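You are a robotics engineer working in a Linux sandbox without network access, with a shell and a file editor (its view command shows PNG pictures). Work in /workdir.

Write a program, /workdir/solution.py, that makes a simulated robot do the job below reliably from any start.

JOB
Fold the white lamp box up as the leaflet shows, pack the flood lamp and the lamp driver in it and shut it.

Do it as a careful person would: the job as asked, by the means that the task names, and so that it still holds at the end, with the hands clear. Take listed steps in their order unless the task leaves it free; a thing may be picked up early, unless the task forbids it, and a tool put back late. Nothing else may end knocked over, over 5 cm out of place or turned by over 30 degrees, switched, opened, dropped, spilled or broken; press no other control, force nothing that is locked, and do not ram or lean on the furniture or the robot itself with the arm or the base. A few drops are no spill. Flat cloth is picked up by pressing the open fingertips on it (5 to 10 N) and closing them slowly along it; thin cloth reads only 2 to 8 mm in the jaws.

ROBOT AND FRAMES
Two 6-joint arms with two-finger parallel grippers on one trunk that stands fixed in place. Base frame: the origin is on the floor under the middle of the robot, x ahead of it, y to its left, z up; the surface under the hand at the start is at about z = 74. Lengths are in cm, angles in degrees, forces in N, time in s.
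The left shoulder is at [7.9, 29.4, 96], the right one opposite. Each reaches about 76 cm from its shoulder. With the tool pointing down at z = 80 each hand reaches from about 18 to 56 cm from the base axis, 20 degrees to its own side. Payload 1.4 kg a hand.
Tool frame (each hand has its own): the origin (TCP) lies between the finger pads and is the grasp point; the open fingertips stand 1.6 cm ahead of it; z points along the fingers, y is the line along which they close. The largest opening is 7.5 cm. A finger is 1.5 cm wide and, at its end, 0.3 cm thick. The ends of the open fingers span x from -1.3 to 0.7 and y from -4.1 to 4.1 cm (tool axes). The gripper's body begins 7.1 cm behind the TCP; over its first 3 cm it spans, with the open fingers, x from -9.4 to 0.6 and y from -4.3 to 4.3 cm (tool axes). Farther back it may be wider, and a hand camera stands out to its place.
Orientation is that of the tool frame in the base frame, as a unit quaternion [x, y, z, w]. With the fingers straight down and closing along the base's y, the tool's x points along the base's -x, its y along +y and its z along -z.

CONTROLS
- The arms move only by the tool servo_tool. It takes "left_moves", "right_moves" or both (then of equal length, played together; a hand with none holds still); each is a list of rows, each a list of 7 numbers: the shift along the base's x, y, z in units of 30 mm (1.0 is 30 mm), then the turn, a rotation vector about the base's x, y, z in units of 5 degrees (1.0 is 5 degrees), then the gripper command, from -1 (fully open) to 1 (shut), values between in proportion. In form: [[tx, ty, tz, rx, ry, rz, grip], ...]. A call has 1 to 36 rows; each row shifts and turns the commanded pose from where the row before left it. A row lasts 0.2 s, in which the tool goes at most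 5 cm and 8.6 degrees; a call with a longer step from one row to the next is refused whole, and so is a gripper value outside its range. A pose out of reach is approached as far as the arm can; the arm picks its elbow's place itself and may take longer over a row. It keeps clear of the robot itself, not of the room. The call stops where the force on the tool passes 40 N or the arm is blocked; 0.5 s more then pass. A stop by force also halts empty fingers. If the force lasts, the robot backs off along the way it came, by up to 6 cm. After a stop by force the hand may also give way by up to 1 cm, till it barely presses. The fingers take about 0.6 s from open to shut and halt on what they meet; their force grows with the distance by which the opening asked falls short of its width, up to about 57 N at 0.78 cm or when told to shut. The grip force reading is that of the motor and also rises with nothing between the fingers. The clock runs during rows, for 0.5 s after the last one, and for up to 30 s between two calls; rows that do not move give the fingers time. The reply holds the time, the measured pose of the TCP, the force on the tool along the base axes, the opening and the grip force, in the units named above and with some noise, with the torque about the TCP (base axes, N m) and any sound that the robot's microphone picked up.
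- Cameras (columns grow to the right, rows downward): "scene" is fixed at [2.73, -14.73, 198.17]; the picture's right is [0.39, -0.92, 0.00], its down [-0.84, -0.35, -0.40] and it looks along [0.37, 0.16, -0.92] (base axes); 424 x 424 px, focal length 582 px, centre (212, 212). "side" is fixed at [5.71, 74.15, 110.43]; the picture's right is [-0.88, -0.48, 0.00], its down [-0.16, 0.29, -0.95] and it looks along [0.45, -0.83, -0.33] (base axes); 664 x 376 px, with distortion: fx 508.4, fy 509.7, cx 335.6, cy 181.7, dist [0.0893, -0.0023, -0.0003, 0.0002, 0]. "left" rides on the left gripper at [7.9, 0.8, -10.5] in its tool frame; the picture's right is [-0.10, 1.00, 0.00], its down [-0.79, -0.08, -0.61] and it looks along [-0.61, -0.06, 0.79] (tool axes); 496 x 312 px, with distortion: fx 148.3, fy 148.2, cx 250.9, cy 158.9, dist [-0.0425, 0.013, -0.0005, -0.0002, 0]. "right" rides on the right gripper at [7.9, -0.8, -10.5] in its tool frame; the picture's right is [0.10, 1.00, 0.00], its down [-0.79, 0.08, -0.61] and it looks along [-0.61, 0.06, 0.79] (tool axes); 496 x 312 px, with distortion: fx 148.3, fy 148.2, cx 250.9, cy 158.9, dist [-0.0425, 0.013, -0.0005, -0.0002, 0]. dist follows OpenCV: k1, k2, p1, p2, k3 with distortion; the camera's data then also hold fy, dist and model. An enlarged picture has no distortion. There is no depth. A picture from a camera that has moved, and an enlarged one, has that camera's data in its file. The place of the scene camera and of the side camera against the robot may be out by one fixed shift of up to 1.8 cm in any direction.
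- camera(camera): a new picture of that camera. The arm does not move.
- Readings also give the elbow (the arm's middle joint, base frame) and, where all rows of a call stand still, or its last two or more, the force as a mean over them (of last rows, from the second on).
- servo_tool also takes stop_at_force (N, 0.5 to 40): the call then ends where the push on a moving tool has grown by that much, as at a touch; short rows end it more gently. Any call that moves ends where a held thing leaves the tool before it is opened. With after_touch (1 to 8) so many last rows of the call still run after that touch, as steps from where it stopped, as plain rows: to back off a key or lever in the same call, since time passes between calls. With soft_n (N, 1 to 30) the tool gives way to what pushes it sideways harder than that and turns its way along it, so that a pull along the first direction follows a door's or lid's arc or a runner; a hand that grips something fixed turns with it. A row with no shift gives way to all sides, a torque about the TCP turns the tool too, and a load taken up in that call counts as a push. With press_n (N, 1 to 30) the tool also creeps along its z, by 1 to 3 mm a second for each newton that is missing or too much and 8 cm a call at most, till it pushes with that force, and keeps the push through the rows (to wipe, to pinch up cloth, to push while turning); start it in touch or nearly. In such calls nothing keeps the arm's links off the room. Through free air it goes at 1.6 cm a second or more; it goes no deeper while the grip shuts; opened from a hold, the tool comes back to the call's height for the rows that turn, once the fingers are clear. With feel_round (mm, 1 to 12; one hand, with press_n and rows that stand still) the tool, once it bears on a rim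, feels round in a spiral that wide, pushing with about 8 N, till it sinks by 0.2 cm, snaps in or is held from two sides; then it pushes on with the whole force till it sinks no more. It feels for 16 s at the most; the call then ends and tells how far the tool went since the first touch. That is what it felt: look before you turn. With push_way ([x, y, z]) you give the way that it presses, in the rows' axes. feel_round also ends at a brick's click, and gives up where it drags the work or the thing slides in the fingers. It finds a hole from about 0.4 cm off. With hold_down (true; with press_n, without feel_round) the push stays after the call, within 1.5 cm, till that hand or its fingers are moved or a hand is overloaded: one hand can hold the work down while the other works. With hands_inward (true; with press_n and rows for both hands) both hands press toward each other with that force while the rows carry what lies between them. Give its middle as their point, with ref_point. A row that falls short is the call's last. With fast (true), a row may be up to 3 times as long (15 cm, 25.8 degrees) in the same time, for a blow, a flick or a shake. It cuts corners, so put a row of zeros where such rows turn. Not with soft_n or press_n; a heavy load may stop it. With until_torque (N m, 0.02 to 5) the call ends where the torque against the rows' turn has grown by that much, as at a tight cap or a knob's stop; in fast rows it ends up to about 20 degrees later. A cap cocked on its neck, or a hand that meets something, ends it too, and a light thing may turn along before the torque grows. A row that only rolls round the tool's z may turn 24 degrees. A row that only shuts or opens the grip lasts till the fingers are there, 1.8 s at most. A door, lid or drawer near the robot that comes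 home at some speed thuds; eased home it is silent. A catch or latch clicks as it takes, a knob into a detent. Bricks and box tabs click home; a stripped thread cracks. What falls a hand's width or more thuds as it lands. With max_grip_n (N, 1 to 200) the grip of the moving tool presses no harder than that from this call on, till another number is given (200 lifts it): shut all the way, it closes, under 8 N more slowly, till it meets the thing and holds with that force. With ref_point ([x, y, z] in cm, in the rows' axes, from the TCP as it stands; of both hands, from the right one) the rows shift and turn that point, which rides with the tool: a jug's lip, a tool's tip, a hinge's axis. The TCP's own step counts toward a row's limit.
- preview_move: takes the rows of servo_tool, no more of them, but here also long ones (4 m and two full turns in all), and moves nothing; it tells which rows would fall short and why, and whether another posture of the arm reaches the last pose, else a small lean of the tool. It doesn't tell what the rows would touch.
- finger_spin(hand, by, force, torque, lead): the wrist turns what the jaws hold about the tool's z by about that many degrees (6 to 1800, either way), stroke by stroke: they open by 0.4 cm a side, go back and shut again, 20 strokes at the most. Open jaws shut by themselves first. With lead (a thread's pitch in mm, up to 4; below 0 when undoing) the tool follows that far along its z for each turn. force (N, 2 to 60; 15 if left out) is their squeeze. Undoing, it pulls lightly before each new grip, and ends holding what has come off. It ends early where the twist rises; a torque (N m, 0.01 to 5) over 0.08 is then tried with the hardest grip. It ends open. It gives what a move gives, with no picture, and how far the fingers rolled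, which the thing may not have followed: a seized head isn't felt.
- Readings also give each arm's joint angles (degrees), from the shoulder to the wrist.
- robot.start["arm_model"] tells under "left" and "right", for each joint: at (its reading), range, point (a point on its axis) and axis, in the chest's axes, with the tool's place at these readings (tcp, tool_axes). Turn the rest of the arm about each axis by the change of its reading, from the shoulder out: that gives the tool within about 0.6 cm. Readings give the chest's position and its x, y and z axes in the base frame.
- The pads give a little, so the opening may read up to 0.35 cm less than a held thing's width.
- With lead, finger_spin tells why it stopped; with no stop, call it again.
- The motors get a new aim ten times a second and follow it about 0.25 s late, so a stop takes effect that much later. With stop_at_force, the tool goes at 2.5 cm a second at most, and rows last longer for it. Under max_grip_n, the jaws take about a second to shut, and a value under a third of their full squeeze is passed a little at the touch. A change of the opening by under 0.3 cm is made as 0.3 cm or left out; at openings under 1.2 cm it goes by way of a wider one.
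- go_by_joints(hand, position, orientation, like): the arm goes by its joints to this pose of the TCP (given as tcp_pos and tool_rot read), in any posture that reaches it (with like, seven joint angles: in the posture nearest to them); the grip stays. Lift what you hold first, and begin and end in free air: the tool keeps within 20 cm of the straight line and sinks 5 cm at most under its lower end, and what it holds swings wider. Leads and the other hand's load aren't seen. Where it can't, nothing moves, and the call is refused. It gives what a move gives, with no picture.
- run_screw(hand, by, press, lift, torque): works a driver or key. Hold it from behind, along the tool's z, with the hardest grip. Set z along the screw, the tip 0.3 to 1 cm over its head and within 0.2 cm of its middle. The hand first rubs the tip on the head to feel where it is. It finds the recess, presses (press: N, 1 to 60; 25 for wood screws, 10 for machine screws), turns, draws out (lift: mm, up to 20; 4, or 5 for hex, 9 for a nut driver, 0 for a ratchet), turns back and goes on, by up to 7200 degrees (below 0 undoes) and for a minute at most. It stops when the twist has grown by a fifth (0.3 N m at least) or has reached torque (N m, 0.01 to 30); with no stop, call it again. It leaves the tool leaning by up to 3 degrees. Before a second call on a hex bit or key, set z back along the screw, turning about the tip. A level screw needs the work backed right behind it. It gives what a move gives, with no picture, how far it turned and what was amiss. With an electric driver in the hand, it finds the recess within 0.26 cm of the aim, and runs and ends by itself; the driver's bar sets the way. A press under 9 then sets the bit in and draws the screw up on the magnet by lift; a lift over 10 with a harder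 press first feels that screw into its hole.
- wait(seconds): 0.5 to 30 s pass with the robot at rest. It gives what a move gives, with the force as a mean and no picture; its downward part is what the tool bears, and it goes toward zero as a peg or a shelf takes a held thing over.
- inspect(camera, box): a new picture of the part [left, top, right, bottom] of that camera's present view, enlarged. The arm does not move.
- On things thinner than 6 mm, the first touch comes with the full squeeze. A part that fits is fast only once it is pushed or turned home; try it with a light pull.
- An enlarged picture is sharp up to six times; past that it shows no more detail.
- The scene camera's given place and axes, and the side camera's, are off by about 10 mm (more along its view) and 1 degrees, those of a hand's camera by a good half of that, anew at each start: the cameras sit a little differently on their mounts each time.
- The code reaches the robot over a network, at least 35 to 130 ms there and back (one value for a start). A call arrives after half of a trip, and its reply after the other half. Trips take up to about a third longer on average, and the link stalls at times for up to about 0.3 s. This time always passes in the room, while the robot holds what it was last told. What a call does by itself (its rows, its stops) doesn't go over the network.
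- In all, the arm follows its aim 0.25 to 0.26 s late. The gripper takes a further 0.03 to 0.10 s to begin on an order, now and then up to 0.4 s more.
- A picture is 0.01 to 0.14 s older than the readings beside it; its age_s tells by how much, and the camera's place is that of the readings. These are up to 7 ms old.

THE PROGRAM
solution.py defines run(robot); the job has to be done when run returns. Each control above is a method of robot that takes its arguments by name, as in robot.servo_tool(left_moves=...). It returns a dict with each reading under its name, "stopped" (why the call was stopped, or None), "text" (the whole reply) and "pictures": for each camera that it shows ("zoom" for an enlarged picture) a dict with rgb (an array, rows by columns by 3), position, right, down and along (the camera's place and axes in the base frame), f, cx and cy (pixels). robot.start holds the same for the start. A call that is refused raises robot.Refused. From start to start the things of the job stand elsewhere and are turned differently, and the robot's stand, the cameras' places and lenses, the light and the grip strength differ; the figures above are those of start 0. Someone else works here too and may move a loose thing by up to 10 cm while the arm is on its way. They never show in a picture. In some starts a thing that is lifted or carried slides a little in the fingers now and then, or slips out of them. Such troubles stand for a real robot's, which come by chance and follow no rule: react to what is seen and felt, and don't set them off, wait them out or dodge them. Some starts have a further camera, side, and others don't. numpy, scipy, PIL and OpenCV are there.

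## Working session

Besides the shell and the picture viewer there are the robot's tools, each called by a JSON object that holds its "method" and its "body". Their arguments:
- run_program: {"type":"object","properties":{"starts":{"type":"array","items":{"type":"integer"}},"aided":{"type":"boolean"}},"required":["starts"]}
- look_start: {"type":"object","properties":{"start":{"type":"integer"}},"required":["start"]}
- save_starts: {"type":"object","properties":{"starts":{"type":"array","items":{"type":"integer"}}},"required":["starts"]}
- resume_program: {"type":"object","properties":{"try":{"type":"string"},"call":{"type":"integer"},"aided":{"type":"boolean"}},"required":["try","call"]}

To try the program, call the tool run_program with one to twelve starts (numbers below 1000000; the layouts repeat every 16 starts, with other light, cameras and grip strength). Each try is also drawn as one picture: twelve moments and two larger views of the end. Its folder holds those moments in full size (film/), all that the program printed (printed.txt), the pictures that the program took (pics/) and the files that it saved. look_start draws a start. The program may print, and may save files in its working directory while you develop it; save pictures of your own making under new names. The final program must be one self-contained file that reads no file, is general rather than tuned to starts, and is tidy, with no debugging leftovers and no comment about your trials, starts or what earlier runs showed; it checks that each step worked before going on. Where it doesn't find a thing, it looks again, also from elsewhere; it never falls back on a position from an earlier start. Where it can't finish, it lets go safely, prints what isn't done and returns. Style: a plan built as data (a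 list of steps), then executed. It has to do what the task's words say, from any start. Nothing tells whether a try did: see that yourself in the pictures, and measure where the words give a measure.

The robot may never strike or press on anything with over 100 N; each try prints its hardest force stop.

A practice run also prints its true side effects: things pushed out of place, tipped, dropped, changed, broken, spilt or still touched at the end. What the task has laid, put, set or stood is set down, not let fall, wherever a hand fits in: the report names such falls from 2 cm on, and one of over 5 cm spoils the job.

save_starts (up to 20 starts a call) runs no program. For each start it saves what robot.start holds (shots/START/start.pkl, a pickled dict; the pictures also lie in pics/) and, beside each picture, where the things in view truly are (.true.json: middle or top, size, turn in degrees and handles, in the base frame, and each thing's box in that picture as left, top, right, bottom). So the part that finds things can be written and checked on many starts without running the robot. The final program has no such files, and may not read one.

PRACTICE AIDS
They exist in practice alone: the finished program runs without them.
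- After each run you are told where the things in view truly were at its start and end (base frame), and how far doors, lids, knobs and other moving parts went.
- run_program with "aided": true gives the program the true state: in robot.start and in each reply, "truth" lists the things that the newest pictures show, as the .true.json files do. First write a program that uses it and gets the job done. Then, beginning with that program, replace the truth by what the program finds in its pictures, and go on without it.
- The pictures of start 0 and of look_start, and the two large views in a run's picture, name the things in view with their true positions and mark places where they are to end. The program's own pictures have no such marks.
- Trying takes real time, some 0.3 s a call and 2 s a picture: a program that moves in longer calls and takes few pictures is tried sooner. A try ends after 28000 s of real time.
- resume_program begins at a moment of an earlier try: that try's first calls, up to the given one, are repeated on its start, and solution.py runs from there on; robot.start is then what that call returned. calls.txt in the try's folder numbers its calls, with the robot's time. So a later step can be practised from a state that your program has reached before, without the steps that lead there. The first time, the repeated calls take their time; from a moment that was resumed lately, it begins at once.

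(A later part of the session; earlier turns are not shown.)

```bash
cd /workdir && cat dev/rep.py dev/h.py dev/tools.py dev/build.py dev/clr.py
```

```text
"""Offline replica (development only)."""
import mujoco, numpy as np, cv2, sys
from PIL import Image
from scipy.spatial import ConvexHull
exec(open('/workdir/dev/base.py').read() + open('/workdir/dev/kin.py').read())
T = 0.15
def f(v, k=0.01): return ' '.join(f'{x * k:.6f}' for x in np.ravel(v))
def arc(c, r, a0, a1, n=5): return [(c[0] + r * np.cos(a), c[1] + r * np.sin(a)) for a in np.radians(np.linspace(a0, a1, n))]
def rect(u0, u1, v0, v1): return [(u0, v0), (u1, v0), (u1, v1), (u0, v1)]
PAN = {'box': (None, None, None, [rect(-8.55, 8.55, -5.1, 5.1)], 0),
       'front wall': ('box', (0, -5.1), (-1, 0), [rect(-8.35, 8.35, -11.27, -5.1)], 16.7),
       'back wall': ('box', (0, 5.1), (1, 0), [rect(-8.35, 8.35, 5.1, 11.3)], 16.7),
       'lid': ('back wall', (0, 11.3), (1, 0), [rect(-7.75, 7.75, 11.3, 21.23)], 15.5),
       'tuck flap': ('lid', (0, 21.23), (1, 0), [[(-7.33, 21.23), (7.33, 21.23)] + arc((5.03, 24.55), 2.3, 0, 90) + arc((-5.03, 24.55), 2.3, 90, 180)], 14.7)}
for nm, s in (('left', -1), ('right', 1)):
    M = lambda P, t=1: [(s * u, t * v) for u, v in P]
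    ear = [(8.35, 5.3), (12.5, 5.3), (12.93, 5.7), (12.93, 9.6), (10.45, 11.05), (8.35, 11.15)]
    PAN[nm + ' front ear'] = ('front wall', (s * 8.35, 0), (0, -s), [M(ear, -1)], 5.85)
    PAN[nm + ' back ear'] = ('back wall', (s * 8.35, 0), (0, -s), [M(ear)], 5.85)
    PAN[nm + ' outer wall'] = ('box', (s * 8.58, 0), (0, -s), [M(rect(8.58, 14.77, -5.2, 5.2))], 10.4)
    PAN[nm + ' wall top'] = (nm + ' outer wall', (s * 14.77, 0), (0, -s), [M(rect(14.77, 15.26, -4.9, 4.9))], 9.8)
    PAN[nm + ' inner wall'] = (nm + ' wall top', (s * 15.26, 0), (0, -s), [M([(15.26, -4.9), (21.15, -4.65), (21.15, 4.65), (15.26, 4.9)])], 9.8)
    PAN[nm + ' lid wing'] = ('lid', (s * 7.75, 0), (0, -s), [M([(7.75, 11.5), (9.2, 11.8), (10.5, 12.6), (12.1, 14.1), (12.98, 15.8), (12.98, 19.05), (7.75, 20.9)])], 9.4)
FING = [(1.6, -0.5, 0.27), (-1, -3.1, 0.7), (-2.6, -5.2, 1.3), (-4.3, -9.0, 2.0), (-5.6, -9.8, 2.4)]
def xml(P):
    meshes = []; 
    def mesh(V):
        meshes.append(f'<mesh name="m{len(meshes)}" vertex="{f(V)}"/>'); return f'm{len(meshes) - 1}'
    def panel(n):
        par, pv, ax, polys, L = PAN[n]
        if par is None: o = f'<body name="box" pos="{f([P["x"], P["y"], 74 + T / 2])}" euler="0 0 {P["yaw"]}"><freejoint name="box"/>'
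        else: o = f'<body name="{n}"><joint name="{n}" pos="{f([*pv, 0])}" axis="{ax[0]} {ax[1]} 0" range="{P["lo"]} {P["hi"]}" stiffness="{P["k"] * L * .573}" frictionloss="{P["fl"] / 100}" solreffriction="0.004 1" solimpfriction="0.99 0.999 0.001" damping="{P["damp"] * L / 10}" armature="{P["arm"]}"/>'
        for Q in polys: o += f'<geom name="{n}" class="card" mesh="{mesh([(u, v, z) for u, v in Q for z in (-T / 2, T / 2)])}"/>'
        for h, k in (('left', -1), ('right', 1)):
            if n == 'box': o += f'<site name="{h}slot" pos="{f((k * 8.09, 0, .3))}"/>'
            if n == h + ' inner wall': o += f'<site name="{h}tab" pos="{f((k * 21.15, 0, 0))}"/>'
        return o + ''.join(panel(k) for k in PAN if PAN[k][0] == n) + '</body>'
    def arm(h):
        s = SIDE[h]; fr = [0.3, 1.3, 0.9, 0.22, 0.18, 0.2]; am = [.032, .032, .032, .0018, .0018, .0018]; kd = [5, 5, 5, 1.5, 1.5, 1.5]; kp = [80, 80, 80, 10, 10, 10]
        J = lambda i, ax, ref=0: f'<joint name="{h}{i}" axis="{ax}" ref="{ref}" frictionloss="{fr[i] * P["fric"]}" armature="{am[i]}" damping="{kd[i]}" stiffness="{kp[i]}" solreffriction="0.004 1" solimpfriction="0.99 0.999 0.001"/>'
        B = lambda n, p: f'<body name="{h}{n}" pos="{f(p)}" gravcomp="1">'
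        o = B('a', (6, 30 * s, 96)) + J(0, f'0 0 {-s}') + '<geom class="arm" type="cylinder" size=".035 .03" mass=".2"/>'
        o += B('b', (2, 0, 0)) + J(1, '0 1 0') + '<geom class="arm" type="capsule" fromto="0 0 0 0 0 .264" size=".035" mass="1.3"/>'
        o += B('c', (0, 0, 26.4)) + J(2, '0 1 0') + f'<geom class="arm" type="capsule" fromto="0 0 0 {f(ry(-13.76) @ A(0, 0, 25.22))}" size=".033" mass=".9"/>'
        o += B('d', ry(-13.76) @ A(0, 0, 25.22)) + J(3, '0 1 0') + '<geom class="arm" type="capsule" fromto="0 0 0 -.04 0 .07" size=".03" mass=".45"/>'
        o += B('e', (0, 0, 7.4)) + J(4, f'{-s} 0 0', 90) + '<geom class="arm" type="cylinder" pos="0 0 .005" size=".03 .035" mass=".35"/>'
        o += B('f', (0, 0, 0)) + J(5, f'0 0 {-s}') + '<geom class="arm" type="cylinder" pos="0 0 .06" size=".029 .025" mass=".4"/>'
        o += B('tool', (4.36, 0, 16.64)) + f'<geom name="{h} body" class="arm" type="box" pos="{f((-4.4, 0, -8.1))}" size="{f((5, 4.3, 1))}" mass=".2"/>'
        o += f'<geom name="{h} stalk" class="arm" type="capsule" fromto="{f((-2, 0, -12.4, 8, .8 * s, -12))}" size=".005" mass=".01"/><geom name="{h} cam" class="arm" type="box" pos="{f((8.9, .8 * s, -11.8))}" euler="0 -37.7 0" size=".012 .012 .012" mass=".03"/>'
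        for k in (1, -1):
            o += B(f'fin{k}', (0, 0, 0)) + f'<joint name="{h}g{k}" type="slide" axis="0 {k} 0" range="0 .0375" armature=".5" damping="150" solreflimit="0.004 1"/>'
            for i, (a, b) in enumerate(zip(FING, FING[1:])):
                o += f'<geom name="{h} finger{k}.{i}" class="fin" mass=".015" mesh="{mesh([(x, k * y, z) for z, x0, t in (a, b) for x in (x0, .6) for y in (0, t)])}"/>'
            o += f'<geom name="{h} slide{k}" class="fin" type="box" mass=".01" pos="{f((-4.4, k * 1.2, -6.3))}" size="{f((5, 1.2, .7))}"/></body>'
        return o + '</body>' * 7
    W = panel('box'); arms = ''
    for h, bit in (('left', 2), ('right', 4)): arms += arm(h).replace('class="arm"', f'class="arm" contype="{bit}" conaffinity="{7 - bit}"').replace('class="fin"', f'class="fin" contype="{bit}" conaffinity="{7 - bit}"')
    items = ''.join(f'<body name="{n}" pos="{f((*P[n][:2], 74 + z[2] / 2))}" euler="0 0 {P[n][2]}"><freejoint name="{n}"/><geom name="{n}" type="box" size="{f(A(*z) / 2)}" mass="{m}" rgba="{c}" friction=".6"/></body>' for n, z, m, c in (('flood lamp', (5.6, 5, 2.4), .08, '.8 .7 .1 1'), ('lamp driver', (7, 3.2, 1.8), .05, '.3 .4 .8 1')))
    return f'''<mujoco><option timestep="0.002" integrator="implicitfast" cone="elliptic" impratio="{P["imp"]}"><flag multiccd="enable"/></option>
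<default><geom solref="0.004 1" solimp="0.95 0.99 0.001"/><default class="card"><geom type="mesh" density="{P["dens"]}" friction="{P["mu"]}" rgba=".95 .95 .9 1"/></default>
<default class="arm"><geom rgba=".4 .4 .45 1" friction=".5"/></default><default class="fin"><geom type="mesh" rgba=".6 .35 .3 1" friction="{P["muf"]}"/></default></default>
<asset>{"".join(meshes)}</asset><worldbody><geom name="table" type="plane" pos="0 0 .74" size="1 1 .1" friction="{P["mut"]}" rgba=".1 .4 .3 1"/>
<geom name="platform" type="box" pos="0 0 .86" size=".15 .42 .03" contype="0" conaffinity="6" rgba=".3 .3 .3 1" group="3"/>{W}{items}{arms}</worldbody>
<equality>{"".join(f'<connect name="{h}lock" site1="{h}tab" site2="{h}slot" active="false" solref="0.02 1"/>' for h in SIDE)}{"".join(f'<joint joint1="{h}g1" joint2="{h}g-1" solref="0.004 1"/>' for h in SIDE)}</equality>
<actuator>{"".join(f'<position name="{h}{k}" joint="{h}g{k}" kp="14000" forcerange="-57 57"/>' for h in SIDE for k in (1, -1))}</actuator></mujoco>'''
DEF = dict(x=33, y=0, yaw=-90, k=.018, fl=1.35, ey=23.5, keep=.6, lock=.25, damp=0.002, arm=2e-5, dens=330, mu=0.5, mut=1.0, muf=1.0, imp=10, fric=1.0, lo=-60, hi=150, err=0.0, seed=0, angles={})
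DEF['flood lamp'] = (30, 32, 10); DEF['lamp driver'] = (30, -32, 20)
class Refused(Exception): pass
class Robot:
    Refused = Refused
    def __init__(s, **kw):
        s.P = P = {**DEF, **kw}; s.m = m = mujoco.MjModel.from_xml_string(xml(P)); s.d = d = mujoco.MjData(m); s.rng = np.random.default_rng(P['seed'])
        s.qa = {h: [m.joint(f'{h}{i}').qposadr[0] for i in range(6)] for h in SIDE}; s.names = [n for n in PAN if n != 'box']
        s.ca = np.array([m.joint(n).qposadr[0] for n in s.names]); s.top = np.zeros(len(s.ca))
        s.off = {h: s.rng.normal(size=6) * P['err'] * A(.2, .2, .3, .5, .5, .8) for h in SIDE}
        s.cmd = {}; s.aim = {}; s.q = {}; s.g = {h: -1. for h in SIDE}; s.hits = {}; s.frames = []; s.fmax = 0; s.rec = 0; s.locked = set()
        for h in SIDE:
            s.cmd[h] = (A(32, 20 * SIDE[h], 95), DOWN.copy()); s.aim[h] = ik(h, *s.cmd[h])[0]; s.q[h] = [s.aim[h].copy() for _ in range(3)]
            d.qpos[s.qa[h]] = m.qpos_spring[s.qa[h]] = np.radians(s.aim[h] + s.off[h])
            for k in (1, -1): d.joint(f'{h}g{k}').qpos = d.actuator(f'{h}{k}').ctrl = .0375
        for n, a in P['angles'].items():
            d.joint(n).qpos = np.radians(a); ref = max(0, a - P['fl'] / P['k'] / PAN[n][4]); m.qpos_spring[m.joint(n).qposadr[0]] = np.radians(ref); s.top[s.names.index(n)] = np.radians(ref / P['keep'] + P['ey'])
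        mujoco.mj_forward(m, d); s.start = s.reply()
    def tick(s, n):
        m, d, P = s.m, s.d, s.P
        for _ in range(n):
            for h in SIDE:
                Q = s.q[h]; Q[0] += (s.aim[h] - Q[0]) * .2; Q[1] += (Q[0] - Q[1]) * .2
                m.qpos_spring[s.qa[h]] = np.radians(Q[1] + s.off[h])
                for k in (1, -1): d.actuator(f'{h}{k}').ctrl = (1 - s.g[h]) / 2 * .0375 - .004 * (s.g[h] > .99)
            for _ in range(2):
                mujoco.mj_step(m, d, 4)
                q = d.qpos[s.ca]; e = np.radians(P['ey']); s.top = np.maximum(s.top, q); m.qpos_spring[s.ca] = np.minimum(np.clip(m.qpos_spring[s.ca], q - e, q + e), P['keep'] * np.maximum(s.top - e, 0))
            for h, k in (('left', -1), ('right', 1)):
                b, w = d.body('box'), d.body(h + ' inner wall'); tab = (w.xpos + w.xmat.reshape(3, 3) @ A(k * .2115, 0, 0) - b.xpos) @ b.xmat.reshape(3, 3) * 100
                if h not in s.locked and np.hypot(tab[0] - k * 8.09, tab[2] - .3) < P['lock']: s.locked.add(h); d.eq_active[m.eq(h + 'lock').id] = 1
            for i in range(d.ncon):
                a, b = (m.geom(g).name for g in d.contact.geom[i])
                if a.split(' ')[0] in SIDE and a not in PAN or b.split(' ')[0] in SIDE and b not in PAN or not a or not b: s.hits[tuple(sorted((a or 'arm', b or 'arm')))] = 1
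            if s.rec and int(d.time / s.rec) != int((d.time - .016) / s.rec): s.snap()
    def servo_tool(s, left_moves=None, right_moves=None, stop_at_force=None, fast=False, **kw):
        M = {h: np.array(r, float) for h, r in (('left', left_moves), ('right', right_moves)) if r is not None}; stopped = None; text = ''
        for r in M.values():
            if len(r) > 36 or np.linalg.norm(r[:, :3], axis=1).max() * 3 > 5 * (3 if fast else 1) + 1e-6 or np.linalg.norm(r[:, 3:6], axis=1).max() * 5 > 8.6 * (3 if fast else 1): raise Refused(str(r))
        for i in range(len(next(iter(M.values())))):
            a = {}
            for h, r in M.items():
                p, R = s.cmd[h]; s.cmd[h] = (p + r[i, :3] * 3, Rot.from_rotvec(r[i, 3:6] * 5, degrees=True).as_matrix() @ R); s.g[h] = r[i, 6]
                q, mg = ik(h, *s.cmd[h]); w = s.cmd[h][0] - s.cmd[h][1] @ A(4.36, 0, 16.64)
                if mg < 0 or w[0] < 23 and w[2] < 100: text = f'LIMIT {h} {q.round()} wrist {w.round()}'
                a[h] = (s.aim[h].copy(), np.clip(q, LIMITS[:, 0], LIMITS[:, 1]))
            for k in range(1, 7):
                for h in M: s.aim[h] = a[h][0] + (a[h][1] - a[h][0]) * k / 6
                s.tick(2)
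        s.tick(36); return s.reply(stopped, text)
    def wait(s, seconds): s.tick(int(seconds / .016)); return s.reply()
    def camera(s, camera): s.tick(6); return s.reply()
    def inspect(s, camera, box): return s.camera(camera)
    def angles(s): return dict(zip(s.names, np.degrees(s.d.qpos[s.ca])))
    def reply(s, stopped=None, text=''):
        d = s.d; r = dict(stopped=stopped, text=text, clock=round(d.time, 1), pictures={})
        for h in SIDE:
            q = np.degrees(d.qpos[s.qa[h]]) - s.off[h]; p, R, _ = fk(h, q); F = np.zeros(3); w = np.zeros(6)
            for i in range(d.ncon):
                for sg, g in zip((-1, 1), d.contact.geom[i]):
                    if s.m.body(s.m.geom_bodyid[g]).name.startswith(h) and s.m.geom(g).name not in PAN:
                        mujoco.mj_contactForce(s.m, d, i, w); F += sg * d.contact.frame[i].reshape(3, 3).T @ w[:3]
            r.update({h + '_tcp_pos': p, h + '_tool_rot': Rot.from_matrix(R).as_quat(), h + '_wrist_force': F.round(1), h + '_finger_gap': round(d.joint(h + 'g1').qpos[0] * 200, 2), h + '_finger_force': 0, h + '_joint angles': np.insert(q, 2, 0)})
        r['truth'] = [dict(name='white lamp box ' + n, now=a) for n, a in s.angles().items()]
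        for n, k in (('box', 'white lamp box'), ('flood lamp',) * 2, ('lamp driver',) * 2):
            R = d.body(n).xmat.reshape(3, 3); r['truth'].append(dict(name=k, centre=[round(x, 1) for x in d.body(n).xpos * 100], yaw=round(np.degrees(np.arctan2(R[1, 0], R[0, 0])), 1), tilt=round(np.degrees(np.arccos(min(1, R[2, 2]))))))
        return r
    VIEW = dict(az=150, el=25, at=(0, 0, 5), half=20)
    def snap(s, label='', **kw):
        V = {**s.VIEW, **kw}; m, d = s.m, s.d; w, h = 400, 300
        R = rz(V['az']) @ ry(-V['el']); c = d.body('box').xpos * 100 + A(*V['at']); k = w / 2 / V['half']
        Z = np.full((h, w), -1e9); I = np.zeros((h, w, 3)); G = np.full((h, w), -1); I[:] = (.1, .35, .27)
            t = m.geom_type[g]; z = m.geom_size[g]
            if t == 0 or m.geom_group[g] == 3 or m.body(m.geom_bodyid[g]).name[-2:] in ('ta', 'tb', 'tc'): continue
            if t == 7: i = m.geom_dataid[g]; X = m.mesh_vert[m.mesh_vertadr[i]:m.mesh_vertadr[i] + m.mesh_vertnum[i]]
            elif t == 6: X = np.array([(a, b, e) for a in (-1, 1) for b in (-1, 1) for e in (-1, 1)]) * z
            else: X = np.array([(z[0] * np.cos(a), z[0] * np.sin(a), e * z[1]) for a in np.arange(8) * np.pi / 4 for e in (-1, 1)])
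            X = ((X @ d.geom_xmat[g].reshape(3, 3).T + d.geom_xpos[g]) * 100 - c) @ R; H = ConvexHull(X)
            for tri, eq in zip(H.simplices, H.equations):
                if eq[0] < .02: continue
                uv = np.c_[w / 2 + X[tri, 1] * k, h / 2 - X[tri, 2] * k]; mk = np.zeros((h, w), np.uint8); cv2.fillConvexPoly(mk, (uv * 16).astype(np.int32), 1, 8, 4); yy, xx = np.nonzero(mk)
                zz = np.minimum(-(eq[3] + eq[1] * (xx - w / 2) / k + eq[2] * (h / 2 - yy) / k) / eq[0], X[tri, 0].max()); ok = zz > Z[yy, xx]; yy, xx = yy[ok], xx[ok]
                Z[yy, xx] = zz[ok]; G[yy, xx] = g; I[yy, xx] = m.geom_rgba[g, :3] * (.55 + .45 * abs(eq[:3] @ A(.6, -.4, .7)))
        I[1:, 1:][(G[1:, 1:] != G[:-1, 1:]) | (G[1:, 1:] != G[1:, :-1])] *= .5
        im = (I * 255).clip(0, 255).astype(np.uint8); cv2.putText(im, f'{label} {d.time:.1f}', (4, 14), 0, .45, (255, 255, 0)); s.frames.append(im)
    def sheet(s, cols=4, n=16):
        F = s.frames if len(s.frames) <= n else [s.frames[int(i)] for i in np.linspace(0, len(s.frames) - 1, n)]; F = F + [F[0] * 0] * (-len(F) % cols)
        Image.fromarray(np.vstack([np.hstack(F[i:i + cols]) for i in range(0, len(F), cols)])).save('/workdir/pics/m.png')
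"""harness for the replica: exec the src parts, with truth-based seeing"""
import sys, time, os, glob, copy; sys.path.insert(0, '/workdir/dev')
import rep
from rep import Robot
for p in sorted(glob.glob('/workdir/src/*.py')): exec(compile(open(p).read(), p, 'exec'))
np.set_printoptions(precision=1, suppress=True, linewidth=220)
def short(n): return ''.join(w[0] for w in n.split()) if ' ' in n else n
TRUE = {'front wall': 'front', 'back wall': 'back', 'lid': 'lid', 'tuck flap': 'tuck'}
for _n in NAME.values(): TRUE.update({f'{_n} {a}': f'{_n} {b}' for a, b in (('front ear',) * 2, ('back ear',) * 2, ('lid wing', 'wing'), ('outer wall', 'outer'), ('wall top', 'top'), ('inner wall', 'inner'))})
UNTRUE = {v: k for k, v in TRUE.items()}
class Rig(Job):
    def __init__(s, v=1, yaw=0, angles={}, noise=0, snap=0, **kw):
        s.robot = s.r = Robot(yaw=yaw - 90, angles={UNTRUE[k]: a for k, a in angles.items()}, **kw); s.arms = Arms(s.r); s.v, s.noise, s.snap = v, noise, snap; s.items = {}; s.rng = np.random.default_rng(kw.get('seed', 0) + 50); s.see(); s.limits = []
    def true(s):
        b = rep.truth(s.r.reply())['box']; return Frame(*b['centre'][:2], wrap(b['yaw'] + 90)), {TRUE[k]: a for k, a in s.r.angles().items()}, b['tilt']
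    def see(s, *a, **k):
        s.box, s.angles, _ = s.true(); s.box = s.box.moved(*s.rng.normal(size=3) * s.noise * vec(1, 1, 3))
    def work_place(s): return Frame(37, 0, 0)
    def state(s):
        b, a, t = s.true(); return f'{b.x:.1f} {b.y:.1f} {b.yaw:.0f} t{t} ' + ' '.join(f'{short(k)}={v:.0f}' for k, v in a.items() if abs(v) > 1.5) + ' ' + ''.join(h[0].upper() for h in s.r.locked)
    def go(s, ways, frame=None, **k):
        s.r.hits = {}; ok = Job.go(s, ways, frame, **k); t = s.arms.reading['text']
        if t: s.limits.append(t)
        if s.snap: s.r.snap(str(len(s.r.frames)))
        if s.v: print(f"{len(s.r.frames) - 1}|{s.r.d.time:.0f}s", *[f"{NAME[side][0]}{s.box.from_base(s.arms[side].pose().tip)}F{s.arms[side].force.round().astype(int)}" for side in ways], s.state(), t,
              sorted({'-'.join(short(x) if x in rep.PAN else x.split('.')[0].replace('left ', 'L').replace('right ', 'R').replace('finger', 'f') for x in k) for k in s.r.hits}) if s.v > 1 else '')
        return ok
VAR = [dict(), dict(mu=1., imp=3), dict(k=.025, fl=1.8), dict(mu=.3, k=.013, fl=1.), dict(fric=1.4, err=1, seed=1, noise=.25), dict(fric=.7, err=1, seed=2, noise=.25, mu=1.), dict(err=1, seed=3, imp=5, noise=.25, mut=.7), dict(err=1, seed=4, noise=.25, mu=.8)]
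def many(trial, cases):
    from multiprocessing import Pool
    with Pool(2) as p: return p.map(trial, cases, 1)
FAR = {'flood lamp': (30, 42, 0), 'lamp driver': (30, -42, 0)}
import os, pickle, re, time
np.set_printoptions(precision=1, suppress=True, linewidth=220)
START = int(re.findall(r'start(\d+)', os.getcwd())[-1]) if 'start' in os.getcwd() else 0
def short(n): return ''.join(w[0] for w in n.split()) if ' ' in n else n
TRUE = {'front wall': 'front', 'back wall': 'back', 'lid': 'lid', 'tuck flap': 'tuck'}
for _n in NAME.values(): TRUE.update({f'{_n} {a}': f'{_n} {b}' for a, b in (('front ear',) * 2, ('back ear',) * 2, ('lid wing', 'wing'), ('outer wall', 'outer'), ('wall top', 'top'), ('inner wall', 'inner'))})
class Spy:
    """passes calls on, keeps the truth and a log"""
    def __init__(s, robot):
        s.r, s.start, s.Refused, s.T, s.log, s.n = robot, robot.start, robot.Refused, {}, open('log.txt', 'w'), 0; s.note(robot.start); s.clock = 0
    def note(s, r):
        t = r.get('truth') or []
        for x in (t['things'] if isinstance(t, dict) else t): s.T[x['name']] = x
        s.clock = r.get('clock', getattr(s, 'clock', 0))
    def __getattr__(s, name):
        def call(**k):
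            r = getattr(s.r, name)(**k); s.note(r); s.n += 1
            odd = [l for l in r['text'].split('\n') if l and not l.startswith(('left_', 'right_', 'chest', 'clock', 'stops so far', 'truth')) and 'joints allow' not in l]
            if name in ('servo_tool', 'wait') and (odd or r['stopped']): s.say('  TEXT', (' | '.join(odd) or r['stopped'])[:230])
            return r
        return call
    def say(s, *a): print(f'{s.n}:{s.clock:.0f}s', *a, file=s.log, flush=True)
    def box(s):
        b = s.T.get('white lamp box'); return b and Frame(*b['centre'][:2], wrap(b['yaw'] + 90))
    def angles(s): return {v: s.T['white lamp box ' + k]['now'] for k, v in TRUE.items() if 'white lamp box ' + k in s.T}
    def state(s):
        b = s.box(); return '' if not b else f"box {b.x:.1f} {b.y:.1f} {b.yaw:.0f} t{s.T['white lamp box']['tilt']} " + ' '.join(f'{short(k)}={v:.0f}' for k, v in s.angles().items() if abs(v) > .9)
def fr(f): return 'None' if f is None else f'({f.x:.1f},{f.y:.1f},{f.yaw:.1f})'
def watch(job):
    """log every move"""
    move = job.arms.move
    def logged(ways, **k):
        ok = move(ways, **k); F = job.box or BASE
        job.robot.say(' ', *[f"{NAME[s][0]}{F.from_base(job.arms[s].pose().tip)}e{job.arms[s].pose().tip - job.arms[s].aim.tip}F{job.arms[s].force.round().astype(int)}" for s in ways], job.robot.state()); return ok
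    job.arms.move = logged
def keep(view, tag, job):
    d = {k: v for k, v in vars(view).items() if k in ('place', 'axes', 'focal', 'centre', 'lens', 'side', 'joints')}
    pickle.dump(dict(view=d, rgb=view.rgb.astype(np.uint8), clear=view.clear.astype(np.uint8), truth=dict(job.robot.T), box=job.box and (job.box.x, job.box.y, job.box.yaw), angles=dict(getattr(job, 'angles', {}))), open(f'v_{job.robot.n:03d}_{tag}.pkl', 'wb'))
def prepare(robot):
    robot = Spy(robot); job = Job(robot); watch(job); job.survey(); say = robot.say
    say('blank', fr(job.box), 'true', fr(robot.box()), 'edge', job.table.edge, len(job.eyes.sightings), {short(n): (fr(i.frame), robot.T.get(n, {}).get('centre')) for n, i in job.items.items()})
    goal = job.blank_goal(); say('goal', fr(goal)); job.park(goal); say('parked', [robot.T.get(n, {}).get('centre') for n in SIZE])
    job.place_blank(goal); say('blank', fr(job.box), 'true', fr(robot.box()), len(job.eyes.sightings)); checkpoint(job, 'placed'); return robot, job

class _P(pickle.Pickler):
    def persistent_id(s, o):
        if isinstance(o, Spy): return 'robot'
        if isinstance(o, type) and globals().get(o.__name__) is o and o.__module__ == __name__: return o.__name__
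        if isinstance(o, View) or type(o).__name__ == 'function' and o.__name__ == 'logged': return 'none'
def checkpoint(job, tag=''):
    with open(f'cp_{job.robot.n}.pkl', 'wb') as f:
        reading, job.arms.reading = job.arms.reading, None; _P(f).dump((job, job.robot.n, job.robot.T)); job.arms.reading = reading
    job.robot.say('CP', tag, job.robot.state())
def restore(robot, path):
    robot = Spy(robot)
    class U(pickle.Unpickler):
        def persistent_load(s, k): return robot if k == 'robot' else None if k == 'none' else globals()[k]
    job, robot.n, T = U(open('/workdir/runs/' + path + '.pkl', 'rb')).load(); robot.T = {**T, **robot.T}; vars(job.arms).pop('move', None); watch(job); return robot, job
"""python dev/build.py [experiment] : solution.py = src parts (+ dev tools + experiment)"""
import sys, glob
parts = sorted(glob.glob('/workdir/src/*.py'))
if len(sys.argv) > 1: parts = [p for p in parts if 'z_run' not in p] + ['/workdir/dev/tools.py', f'/workdir/dev/{sys.argv[1]}.py']
open('/workdir/solution.py', 'w').write('\n\n\n'.join(open(p).read().strip('\n') for p in parts) + '\n')
compile(open('/workdir/solution.py').read(), 'solution.py', 'exec')
exec(open('/workdir/dev/h.py').read())
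from scipy.spatial import ConvexHull
from scipy.optimize import differential_evolution
def samples(n, sp=.6):
    o = np.float32(PANELS[n][3]); lo, hi = o.min(0), o.max(0)
    G = [(x, y, .075) for x in np.arange(lo[0], hi[0], sp) for y in np.arange(lo[1], hi[1], sp) if cv2.pointPolygonTest(o, (float(x), float(y)), False) >= 0]
    return np.vstack([np.reshape(G, (-1, 3)), rim(n, .4)[0]])
S = {n: samples(n) for n in PANELS}
FLAT = {n: 0. for n in PANELS}
def cloud(a, names=None):
    F = folded({**FLAT, **a}); return np.vstack([S[n] @ F[n][0].T + F[n][1] for n in names or PANELS])
_H = {}
def hulls(gap):
    if gap not in _H: P = hand_parts(gap, True); _H[gap] = ([ConvexHull(p).equations for p in P], np.vstack(P))
    return _H[gap]
def clear(pose, pts, skip=0):
    """least distance of base-frame points from the hand; the bound is eased within skip cm of the tip"""
    L = (pts - pose.tip) @ pose.axes + TIP; E, V = hulls(pose.gap); d = np.min([(L @ e[:, :3].T + e[:, 3]).max(1) for e in E], 0)
    if skip: r = np.linalg.norm(L - TIP, axis=1); d = (d[r > 1.8] * np.maximum(1, skip / r[r > 1.8]))
    return d.min()
def low(pose): V = hulls(pose.gap)[1]; V = V[V[:, 2] < -2]; return ((V - TIP) @ pose.axes.T + pose.tip)[:, 2].min() - TABLE
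def handpts(pose): V = hulls(pose.gap)[1]; return (V - TIP) @ pose.axes.T + pose.tip
```

```bash
cd /workdir && cat src/d_view.py src/d_witems.py src/e_eyes.py; cat /tmp/r1.py /tmp/r2.py /tmp/o2.py; cat dev/e15.py
```

```text
class View:
    """A picture with its camera. axes holds the picture's right, down and viewing direction as columns."""

    def __init__(self, picture):
        self.rgb = np.asarray(picture['rgb'], np.float32)
        self.place = vec(*picture['position'])
        self.axes = Rotation.from_matrix(np.array([picture[k] for k in ('right', 'down', 'along')], float).T).as_matrix()
        self.focal = vec(picture['f'], picture.get('fy') or picture['f'])
        self.centre = vec(picture['cx'], picture['cy'])
        self.lens = vec(*picture['dist']) if picture.get('dist') is not None else np.zeros(5)
        red, green, _ = cv2.split(cv2.GaussianBlur(self.rgb, (0, 0), 0.8))
        self.green = (green - red) / (green + red + 6)
        self.light = self.rgb[..., 0].copy()
        self.clear = np.ones(self.light.shape, np.float32)

    def nudged(self, change):
        """The camera's place and axes after a small shift and turn."""
        return self.place + change[:3], turn(*change[3:6]) @ self.axes

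    def project(self, points, camera=None):
        """Pixel positions; far outside the picture for what lies behind or beside the camera."""
        place, axes = camera or (self.place, self.axes)
        local = (points - place) @ axes
        depth = np.maximum(local[..., 2], 0.4 * np.linalg.norm(local[..., :2], axis=-1) + 1e-6)
        x, y = local[..., 0] / depth, local[..., 1] / depth
        k1, k2, p1, p2, k3 = self.lens
        r2 = x * x + y * y
        scale = 1 + r2 * (k1 + r2 * (k2 + r2 * k3))
        bent = np.stack([x * scale + 2 * p1 * x * y + p2 * (r2 + 2 * x * x), y * scale + p1 * (r2 + 2 * y * y) + 2 * p2 * x * y], -1)
        return bent * self.focal + self.centre

    def on_level(self, pixel, z):
        """The point at height z that shows at this pixel."""
        flat = (np.asarray(pixel) - self.centre) / self.focal
        flat = cv2.undistortPoints(flat.reshape(1, 1, 2), np.eye(3), self.lens).ravel()
        ray = self.axes @ np.r_[flat, 1]
        return self.place + ray * (z - self.place[2]) / min(ray[2], -1e-3)

    @staticmethod
    def read(image, pixels):
        """Values at pixel positions, 0 outside the picture."""
        grid = (pixels.reshape(len(pixels), -1, 2) - 0.5).astype(np.float32)
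        return cv2.remap(image, grid[..., 0], grid[..., 1], cv2.INTER_LINEAR).reshape(pixels.shape[:-1] + image.shape[2:])

    def card(self):
        """1 where the picture shows something white, -1 where it shows the green table, else 0."""
        table = self.green > 0.14
        white = (self.green < 0.07) & (self.light > 0.6 * np.percentile(self.light, 97))
        return (white.astype(np.float32) - table) * self.clear


def table_grid(cell, xs=(0.0, 90.0), ys=(-66.0, 66.0), z=TABLE):
    x, y = np.meshgrid(np.arange(*xs, cell), np.arange(*ys, cell), indexing='ij')
    return np.stack([x, y, np.full_like(x, z)], -1)


def search_blank(view):
    """The best place for the flat blank in one picture, over all places and headings, and its score."""
    cell, half = 0.5, 52
    grid = table_grid(cell, (-10, 76), (-62, 62))
    seen = view.read(view.card(), view.project(grid))
    best = (0.0, None)
    for yaw in range(-180, 180, 3):
        shape = np.zeros((2 * half + 1, 2 * half + 1), np.uint8)
        for panel in PANELS.values():
            corners = (np.c_[panel[3], np.zeros(len(panel[3]))] - MIDDLE) @ turn(z=yaw).T / cell + half
            cv2.fillPoly(shape, [np.int32(corners[:, 1::-1].round())], 1)
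        inside = shape - cv2.erode(shape, np.ones((15, 15)))
        outside = cv2.dilate(shape, np.ones((11, 11))) - shape
        scores = [cv2.matchTemplate(seen, np.float32(band / band.sum()), cv2.TM_CCORR) for band in (inside, outside)]
        score = np.minimum(scores[0], -scores[1])
        i, j = np.unravel_index(np.argmax(score), score.shape)
        if score[i, j] > best[0]:
            best = (float(score[i, j]), Frame(*(grid[i + half, j + half] - turn(z=yaw) @ MIDDLE)[:2], yaw))
    return best


def image_normals(view, points, outward, along, camera):
    """Pixel positions of edge points, and the unit direction across the edge, pointing outward."""
    pixels = view.project(points, camera)
    tangent = view.project(points + 0.05 * along, camera) - pixels
    normal = np.c_[tangent[:, 1], -tangent[:, 0]] / (np.linalg.norm(tangent, axis=1)[:, None] + 1e-9)
    return pixels, normal * np.sign(np.sum((view.project(points + 0.05 * outward, camera) - pixels) * normal, axis=1))[:, None]


def fit_outline(view, blank):
    """Moves the camera till the flat blank's outline lies on the edges between card and table.

    Returns the camera's place and axes in the blank's frame, or None if too little of the outline fits.
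    """
    points, outward = blank.to_base(OUTLINE), OUTWARD @ blank.axes.T
    change, index = np.zeros(6), np.arange(len(points))
    for reach in (18, 12, 8, 5, 3, 3):
        pixels, normal = image_normals(view, points, outward, np.cross([0, 0, 1], outward), view.nudged(change))
        steps = np.arange(-reach - 4, reach + 4.1, 0.5)
        line = pixels[:, None] + normal[:, None] * steps[:, None]
        light, green, clear = (view.read(image, line) for image in (view.light, view.green, view.clear))
        drop = (light[:, 5:-11] - light[:, 11:-5]) / (light[:, :-16] + 20)
        drop *= (green[:, 16:] > 0.12) & (green[:, :-16] < 0.08) & (clear[:, 16:] * clear[:, :-16] > 0.99)
        best = np.argmax(drop * (1 - 0.5 * np.abs(steps[8:-8]) / reach), axis=1)
        found = drop[index, best] > 0.25
        if found.sum() < 60:
            return None
        near = np.arange(-5, 6)
        slope = np.maximum(light[index[:, None], best[:, None] + 7 + near] - light[index[:, None], best[:, None] + 9 + near], 0) ** 2
        target = pixels + normal * (steps[8:-8][best] + 0.5 * slope @ near / (slope.sum(axis=1) + 1e-9))[:, None]

        def misfit(c):
            across = np.sum((view.project(points[found], view.nudged(c)) - target[found]) * normal[found], axis=1)
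            return np.r_[across, c * vec(0.3, 0.3, 0.3, 0.1, 0.1, 0.1)]
        result = least_squares(misfit, change, loss='cauchy', f_scale=max(0.4, reach / 8))
        change = result.x
    if np.sum(np.abs(result.fun[:-6]) < 0.7) < max(110, 0.8 * found.sum()):
        return None
    place, axes = view.nudged(change)
    return blank.from_base(place), blank.axes.T @ axes


LAMP, DRIVER = 'flood lamp', 'lamp driver'
SIZE = {LAMP: vec(5.6, 5.0, 2.4), DRIVER: vec(7.0, 3.2, 1.8)}
ROUNDING = {LAMP: 0.55, DRIVER: 0.25}
COMPASS = np.array([(cos(a), sin(a)) for a in range(0, 360, 15)])


class Item(NamedTuple):
    """The lamp or the driver as seen: its place, its size along that frame's axes, and how badly that fits."""
    frame: Frame
    size: np.ndarray
    misfit: float


def fit_item(view, name, size, reach, middle, scale):
    """Fits a rounded block to a silhouette, given by how far it reaches in each direction of the picture."""
    core = corners((-0.5, 0.5), (-0.5, 0.5), (0, 1)) * (size - 2 * ROUNDING[name]) + [0, 0, ROUNDING[name]]

    def misfit(values):
        return ((view.project(Frame(*values).to_base(core)) @ COMPASS.T).max(axis=0) - reach) / scale + ROUNDING[name]
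    result = min((least_squares(misfit, [*middle[:2], yaw], x_scale=[1, 1, 15], max_nfev=12) for yaw in (0, 60, 120)),
                 key=lambda fit: fit.cost)
    return Item(Frame(*result.x), size, float(np.sqrt(np.mean(result.fun ** 2))))


def find_items(view):
    """The lamp and the driver, by name, as far as this picture shows them."""
    white = np.percentile(view.light, 99)
    solid = (view.green < 0.11) & (view.light < 0.7 * white) | (view.clear == 0)
    grain = np.ones((1 + 2 * int(view.focal[0] / 300),) * 2, np.uint8)
    found = {}
    for contour in cv2.findContours(cv2.morphologyEx(np.uint8(solid), cv2.MORPH_OPEN, grain), cv2.RETR_LIST, cv2.CHAIN_APPROX_NONE)[0]:
        pixels = contour[:, 0] + 0.5
        reach = (pixels @ COMPASS.T).max(axis=0) + 0.3
        middle = view.on_level((pixels.min(axis=0) + pixels.max(axis=0)) / 2, TABLE + 1)
        scale = view.focal[0] / ((middle - view.place) @ view.axes[:, 2])
        if not (4 < (reach[:12] + reach[12:]).max() / scale < 16 and 8 < middle[0] < 70 and -64 < middle[1] < 54) \
                or cv2.contourArea(contour, True) > 0 or view.read(view.clear, pixels).min() < 0.7 \
                or pixels.min() < 1 or np.any(pixels.max(axis=0) > np.array(view.light.shape[::-1]) - 1):
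            continue
        name, item = min(((name, fit_item(view, name, SIZE[name], reach, middle, scale)) for name in SIZE), key=lambda fit: fit[1].misfit)
        if item.misfit < (found[name].misfit if name in found else 0.2 + 0.5 / scale):
            found[name] = item
    return found
FINGER = ((1.6, -0.5, 0.27), (-1.0, -3.1, 0.7), (-2.6, -5.2, 1.3), (-4.3, -9.0, 2.0), (-7.0, -9.8, 2.5))


def hand_parts(gap, whole):
    """Convex pieces of a hand in its tool frame: those its own camera sees, or the whole of it."""
    parts = [np.vstack([corners((x, 0.6), (k * gap / 2, k * (gap / 2 + thick)), (z,)) for z, x, thick in pair])
             for k in (1, -1) for pair in zip(FINGER, FINGER[1:])]
    parts.append(corners((-9.8, 0.8), (-4.8, 4.8), (-5.6, -9.5)))
    if whole:
        parts += [corners((-7.6, -1.1), (-3.3, 3.3), (-9, -21)), corners((-2, 8), (-1.4, 1.4), (-11.4, -13)),
                  corners((7, 10.8), (-2.2, 2.2), (-10, -13.7))]
    return parts


class HandCamera:
    """A hand's camera: its mount as told, and what has been learned about the mount's error."""

    def __init__(self, arm, picture):
        view = View(picture)
        self.arm, self.error = arm, np.zeros(6)
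        self.place, self.axes = (view.place - arm.place) @ arm.axes, arm.axes.T @ view.axes

    def mount(self, error):
        return self.place + error[:3], turn(*error[3:]) @ self.axes

    def joints(self, view):
        """The arm's joint readings when this picture was taken."""
        axes = view.axes @ self.axes.T
        return inverse(self.arm.side, view.place - axes @ self.place, axes)[0]

    def pose(self, joints, joint_errors, mount_error):
        place, axes = forward(self.arm.side, joints + joint_errors)[:2]
        mount_place, mount_axes = self.mount(mount_error)
        return place + axes @ mount_place, axes @ mount_axes


class Eyes:
    """Takes pictures, learns the errors of joints and camera mounts from them, and finds things."""

    def __init__(self, robot, arms):
        self.robot, self.arms = robot, arms
        self.cameras = {side: HandCamera(arms[side], robot.start['pictures'][NAME[side]]) for side in NAME}
        self.sightings, self.blanks = [], []

    def look(self, side, part=None):
        """A new picture of a hand's camera, placed where the camera truly is, with the hands masked."""
        camera = self.cameras[side]
        if part:
            view = View(self.robot.inspect(camera=NAME[side], box=part)['pictures']['zoom'])
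        else:
            view = View(self.robot.camera(camera=NAME[side])['pictures'][NAME[side]])
        view.side, view.joints = side, camera.joints(view)
        self.place(view)
        for arm in self.arms.values():
            self.mask(view, arm, whole=arm.side != side)
        return view

    def place(self, view):
        camera = self.cameras[view.side]
        view.place, view.axes = camera.pose(view.joints, camera.arm.errors, camera.error)

    @staticmethod
    def mask(view, arm, whole):
        place, axes, joints, _ = forward(arm.side, (arm.joints if whole else view.joints) + arm.errors)
        parts = [part @ axes.T + place for part in hand_parts(arm.gap, whole)]
        if whole:
            cube = corners(*[(-3.6, 3.6)] * 3)
            parts += [cube + a + (b - a) * t for a, b in zip(joints[2:4], joints[3:5]) for t in np.linspace(0, 1, 6)]
        hidden = np.zeros(view.light.shape, np.uint8)
        for part in parts:
            if np.max((part - view.place) @ view.axes[:, 2] / np.linalg.norm(part - view.place, axis=1)) > 0.4:
                cv2.fillConvexPoly(hidden, cv2.convexHull(np.int32(view.project(part))), 1)
        view.clear[cv2.dilate(hidden, np.ones((7, 7))) > 0] = 0

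    def find_blank(self, views, guess=None):
        """The flat blank's place from pictures taken while it lay still. Each of them also calibrates its arm."""
        seen = []
        for view in views:
            fit = guess and fit_outline(view, guess)
            if not fit:
                score, rough = search_blank(view)
                fit = score > 0.25 and fit_outline(view, rough)
            if fit:
                axes = view.axes @ fit[1].T
                yaw = np.degrees(np.arctan2(axes[1, 0], axes[0, 0]))
                guess = Frame(*(view.place - turn(z=yaw) @ fit[0])[:2], yaw)
                seen.append((view.side, view.joints, *fit, len(self.blanks)))
        if not seen:
            return None
        self.sightings += seen
        self.blanks.append(vec(guess.x, guess.y, guess.yaw))
        self.calibrate()
        for view in views:
            self.place(view)
        return Frame(*self.blanks[-1])

    def calibrate(self):
        spread = vec(1.0, 1.5, 1.5, 2.0, 2.0, 3.0, 0.4, 0.4, 0.4, 0.4, 0.4, 0.4)

        def misfit(values):
            errors, blanks = dict(zip(NAME, values[:24].reshape(2, 12))), [Frame(*b) for b in values[24:].reshape(-1, 3)]
            terms = [errors[side] / spread for side in NAME]
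            for side, joints, place, axes, when in self.sightings:
                told_place, told_axes = self.cameras[side].pose(joints, errors[side][:6], errors[side][6:])
                terms += [(blanks[when].to_base(place) - told_place) / 0.18, turn_of(blanks[when].axes @ axes @ told_axes.T) / 0.35]
            return np.concatenate(terms)
        first = np.concatenate([np.r_[self.arms[side].errors, self.cameras[side].error] for side in NAME] + self.blanks)
        result = least_squares(misfit, first, loss='soft_l1', f_scale=2.0, max_nfev=12)
        for side, errors in zip(NAME, result.x[:24].reshape(2, 12)):
            self.arms[side].correct(errors[:6])
            self.cameras[side].error = errors[6:]
        self.blanks = list(result.x[24:].reshape(-1, 3))
        self.fit = result.fun


exec(open('/workdir/dev/h.py').read())
def trial(P):
    g=Rig(0,yaw=88,x=35,y=-2,**{**P,'flood lamp':(45,-45,0),'lamp driver':(30,-45,0)}); lift_back(g); a=g.state(); fold_front_and_back(g); return a,g.state(),round(g.r.d.time),g.limits[:1]
if len(sys.argv)>1:
    for r in many(trial,VAR): print(*r)
else:
    g=Rig(2,yaw=88,x=35,y=-2,snap=1,**{'flood lamp':(45,-45,0),'lamp driver':(30,-45,0)}); g.r.VIEW=dict(az=180,el=8,at=(0,4,11),half=26); lift_back(g); fold_front_and_back(g); g.r.frames=[g.r.frames[i] for i in (7,8,9,19,20,21,22,23)]; g.r.sheet(4,8)
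exec(open('/workdir/dev/h.py').read())
A={'front':81,'back':81,'lid':10}
def trial(P):
    g=Rig(0,yaw=88,x=35,y=-2,angles=A,**{**P,**FAR}); turn_box(g); a=g.state(); fold_ears(g,1); fold_ears(g,-1); return a,g.state(),round(g.r.d.time),g.limits[:1]
if len(sys.argv)>1:
    for r in many(trial,VAR): print(*r)
else:
    g=Rig(2,yaw=88,x=35,y=-2,snap=1,angles=A,**FAR); g.r.VIEW=dict(az=150,el=35,at=(0,0,8),half=24); g.go({1:[(32,22,12)],-1:[(32,22,12)]},BASE); turn_box(g); fold_ears(g,1); fold_ears(g,-1); g.r.frames=[g.r.frames[i] for i in (7,8,10,11)]; g.r.sheet(4,8)
exec(open('/workdir/dev/clr.py').read())
g=Rig(0); B=Frame(37,0,0); arm=g.arms[1]
def case(c):
    which,h,r,hp,seed=c; sx=1 if which=='back' else -1; n=f'left {which} ear'; A0={'front':81,'back':81,'lid':9}
    if which=='front': A0['left back ear']=88
    hold=B.pose(-1,*hp); H=handpts(hold); W=[]
    for e in (0,40,80,115,150):
        a={**FLAT,**A0,n:e}; tip=on_panel(a,n,(sx*(5.1+h),8.35+r,-.35)); C=B.to_base(cloud(a)); W.append((e,tip,C[np.linalg.norm(C-B.to_base(tip),axis=1)<19]))
    def each(v):
        R=[]
        for e,tip,C in W:
            p=B.pose(1,*tip,*(v[:3]+v[3:]*e/150))
            R.append(min(clear(p,C,6),low(p)-1,clear(p,H)-1.5,clear(hold,handpts(p))-1.5,1.6) if arm.allows(p) else -3)
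        return np.array(R)
    def f(v): R=each(v); return -R.min()-.2*R.mean()+.003*np.abs(v[3:]).sum()
    R=differential_evolution(f,[(-130,75),(-55,30),(-10,70),(-70,70),(-50,50),(-40,40)],popsize=6,maxiter=25,seed=seed,polish=False)
    return c,R.x[:3].round(),(R.x[:3]+R.x[3:]).round(),each(R.x)
hp=(-1,3,.2,0,-25,25)
for r in many(case,[(w,h,3.5,hp,s) for w in ('back','front') for h in (2.8,4) for s in (1,2)]): print(r[0][:2],*r[1:])
def hold(job, W, side, x, y, F=15, out=22):
    P = lambda z, f=0: W.pose(side, x, y, z, 0, 0, out, 0, (0, 0, -f))
    job.go({side: [P(9), P(1)], -side: [W.pose(-side, x, 17, 9)]}); job.go({side: [P(.15), P(.15, F)]}, step=.45)
def flick(job, W, side, x, edge, radius, angles, push=10, lean=-5):
    def P(y, z, py=0, pz=0, out=lean): return W.pose(side, x, y, z, 0, 0, out, 0, (0, -py, -pz))
    e = edge + .3
    job.go({side: [P(e + 1, 5), P(e + 1, 1)]}); job.go({side: [P(e + 1, 0), P(e + 1, 0, 0, 5), P(e, 0, push, 5)]}, step=.45)
    z = W.from_base(job.arms[side].pose().tip)[2]
    job.go({side: [P(e, z, push, N) for N in (3.5, 2, .5, -1)] + [P(e + radius * (cos(a) - 1), z + radius * sin(a), np.interp(a, (40, 70), (push, 3))) for a in angles]}, step=2)
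def run(robot):
    robot, job = prepare(robot); say = robot.say
    s = LEFT if wrap(job.box.yaw) > 0 else RIGHT; W = job.box.moved(0, 0, -90 * s); f = -s
    hold(job, W, s, 1, 2.4, out=32)
    for k in range(3):
        flick(job, W, f, 2.5, 11.27, 6.2, (10, 20, 30, 45, 60)); say('FLICK', robot.state())
        if robot.angles()['front'] > 20: break
    def at(a, r=4.2, out=25, d=.35, F=0): return (2.5, 5.1 + r * cos(a) + d * sin(a), r * sin(a) - d * cos(a), 0, 0, out, 0, (0, -F * sin(a), F * cos(a)))
    def arc(a, b, **k): return [at(c, out=np.interp(c, (30, 90), (50, 25)), **k) for c in np.linspace(a, b, int(abs(a - b) / 15) + 2)]
    def away(): job.go({f: [(2.5, 13, 4, 0, 0, 30)]}, W); say('REST', robot.state())
    def back(a):
        job.go({f: [(2.5, 13, 8.5, 0, 0, 10), (2.5, 2, 8.5, 0, 0, 10)] + [at(c, 4.8, 10, -.35) for c in np.linspace(125, a, 6)]}, W, step=2); say('BACKAT', a, robot.state())
        job.go({f: [at(c, 4.8, 10, -.35) for c in np.linspace(a, 125, 4)] + [(2.5, 2, 8.5, 0, 0, 10), (2.5, 14, 8.5, 0, 0, 10)]}, W); say('REST', robot.state())
    job.go({f: [(2.5, 14, 5, 0, 0, 45), at(25, out=50)]}, W); say('REST', robot.state()); checkpoint(job)
    job.go({f: arc(25, 150, F=3)}, W, step=2); say('AT', robot.state())
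    job.go({f: arc(150, 60)}, W, step=2); away()
    job.go({f: arc(60, 150, F=3)}, W, step=2); job.go({f: arc(150, 177, F=6)}, W, step=.6); say('AT', robot.state())
    job.go({f: arc(170, 70)}, W, step=2); away(); checkpoint(job)
    job.robot.wait(seconds=20); say('LATER', robot.state())
    for a, b in ((70, 90), (30, 100)):
        back(a); job.go({f: [(2.5, 14, 5, 0, 0, 45)] + arc(a - 10, b, F=2)}, W, step=2); say('AT', b, robot.state())
        job.go({f: arc(b, 45)}, W, step=2); away()
```

View /workdir/start0/pics/000_scene.png

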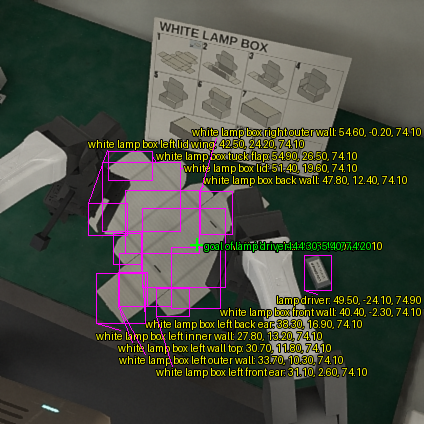

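```bash
cd /workdir && ls runs | tail -8; ls runs/020_start0 runs/020_start0/pics | head -70; head -c 1500 runs/020_start0/calls.txt; tail -5 runs/020_start0/log.txt
```

```text
017_start14
017_start6
018_start15
018_start9
019_start0
019_start9
020_start0
020_start12
runs/020_start0:
calls.txt
cp_37.pkl
cp_43.pkl
cp_50.pkl
film
film.png
log.txt
pics
printed.txt
solution.py

runs/020_start0/pics:
000_left.json
000_left.png
000_right.json
000_right.png
000_scene.json
000_scene.png
000_side.json
000_side.png
002_left.json
002_left.png
003_right.json
003_right.png
005_left.json
005_left.png
006_right.json
006_right.png
009_left.json
009_left.png
010_right.json
010_right.png
012_left.json
012_left.png
013_right.json
013_right.png
015_right.json
015_right.png
016_zoom.json
016_zoom.png
027_left.json
027_left.png
028_zoom.json
028_zoom.png
044_left.json
044_left.png
045_right.json
045_right.png
1 1.0 s servo_tool
2 1.1 s camera
3 1.1 s camera
4 3.8 s servo_tool
5 3.9 s camera
6 3.9 s camera
7 6.5 s servo_tool
8 6.6 s camera
9 6.7 s camera
10 8.7 s servo_tool
11 8.7 s camera
12 8.8 s camera
13 11.2 s servo_tool
14 11.3 s camera
15 11.4 s inspect
16 12.4 s servo_tool
17 15.2 s servo_tool
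18 16.2 s servo_tool
19 18.1 s servo_tool
20 20.7 s servo_tool
21 21.9 s servo_tool
22 24.8 s servo_tool
23 24.8 s camera
24 24.9 s inspect
25 25.9 s servo_tool
26 29.1 s servo_tool
27 30.1 s servo_tool
28 32.7 s servo_tool
29 35.1 s servo_tool
30 36.2 s servo_tool
31 38.7 s servo_tool
32 41.3 s servo_tool
33 47.1 s servo_tool
34 48.7 s servo_tool
35 49.9 s servo_tool
36 49.9 s camera
37 50.0 s camera
38 52.5 s servo_tool
39 54.4 s servo_tool
40 55.8 s servo_tool
41 58.8 s servo_tool
42 61.2 s servo_tool
43 63.8 s servo_tool
44 66.3 s servo_tool
45 68.5 s servo_tool
46 69.5 s servo_tool
47 72.3 s servo_tool
48 73.9 s servo_tool
49 76.0 s servo_tool
50 77.0 s servo_tool
51 97.6 s wait
52 101.6 s servo_tool
53 104.2 s servo_tool
54 107.4 s servo_tool
55 109.2 s servo_tool
56 110.2 s servo_tool
57 114.2 s servo_tool
58 116.9 s servo_tool
59 120.7 s servo_tool
60 122.4 s servo_tool
61 123.4 s servo_tool
60:122s   TEXT right joints allow a turn about the tool's z of: [110.0, -140.0]
60:122s   r[-8.5 -2.4  2.6]e[-0.1 -0.2 -0.1]F[1 0 2] box 35.8 -3.5 87 t0 front=82 lfe=-11 rfe=-11
61:123s   TEXT right joints allow a turn about the tool's z of: [110.0, -130.0]
61:123s   r[-12.6  -2.7   4.1]e[0.2 0.4 0.1]F[ 0  0 -1] box 35.8 -3.5 87 t0 front=82 lfe=-11 rfe=-11
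61:123s REST box 35.8 -3.5 87 t0 front=82 lfe=-11 rfe=-11
```

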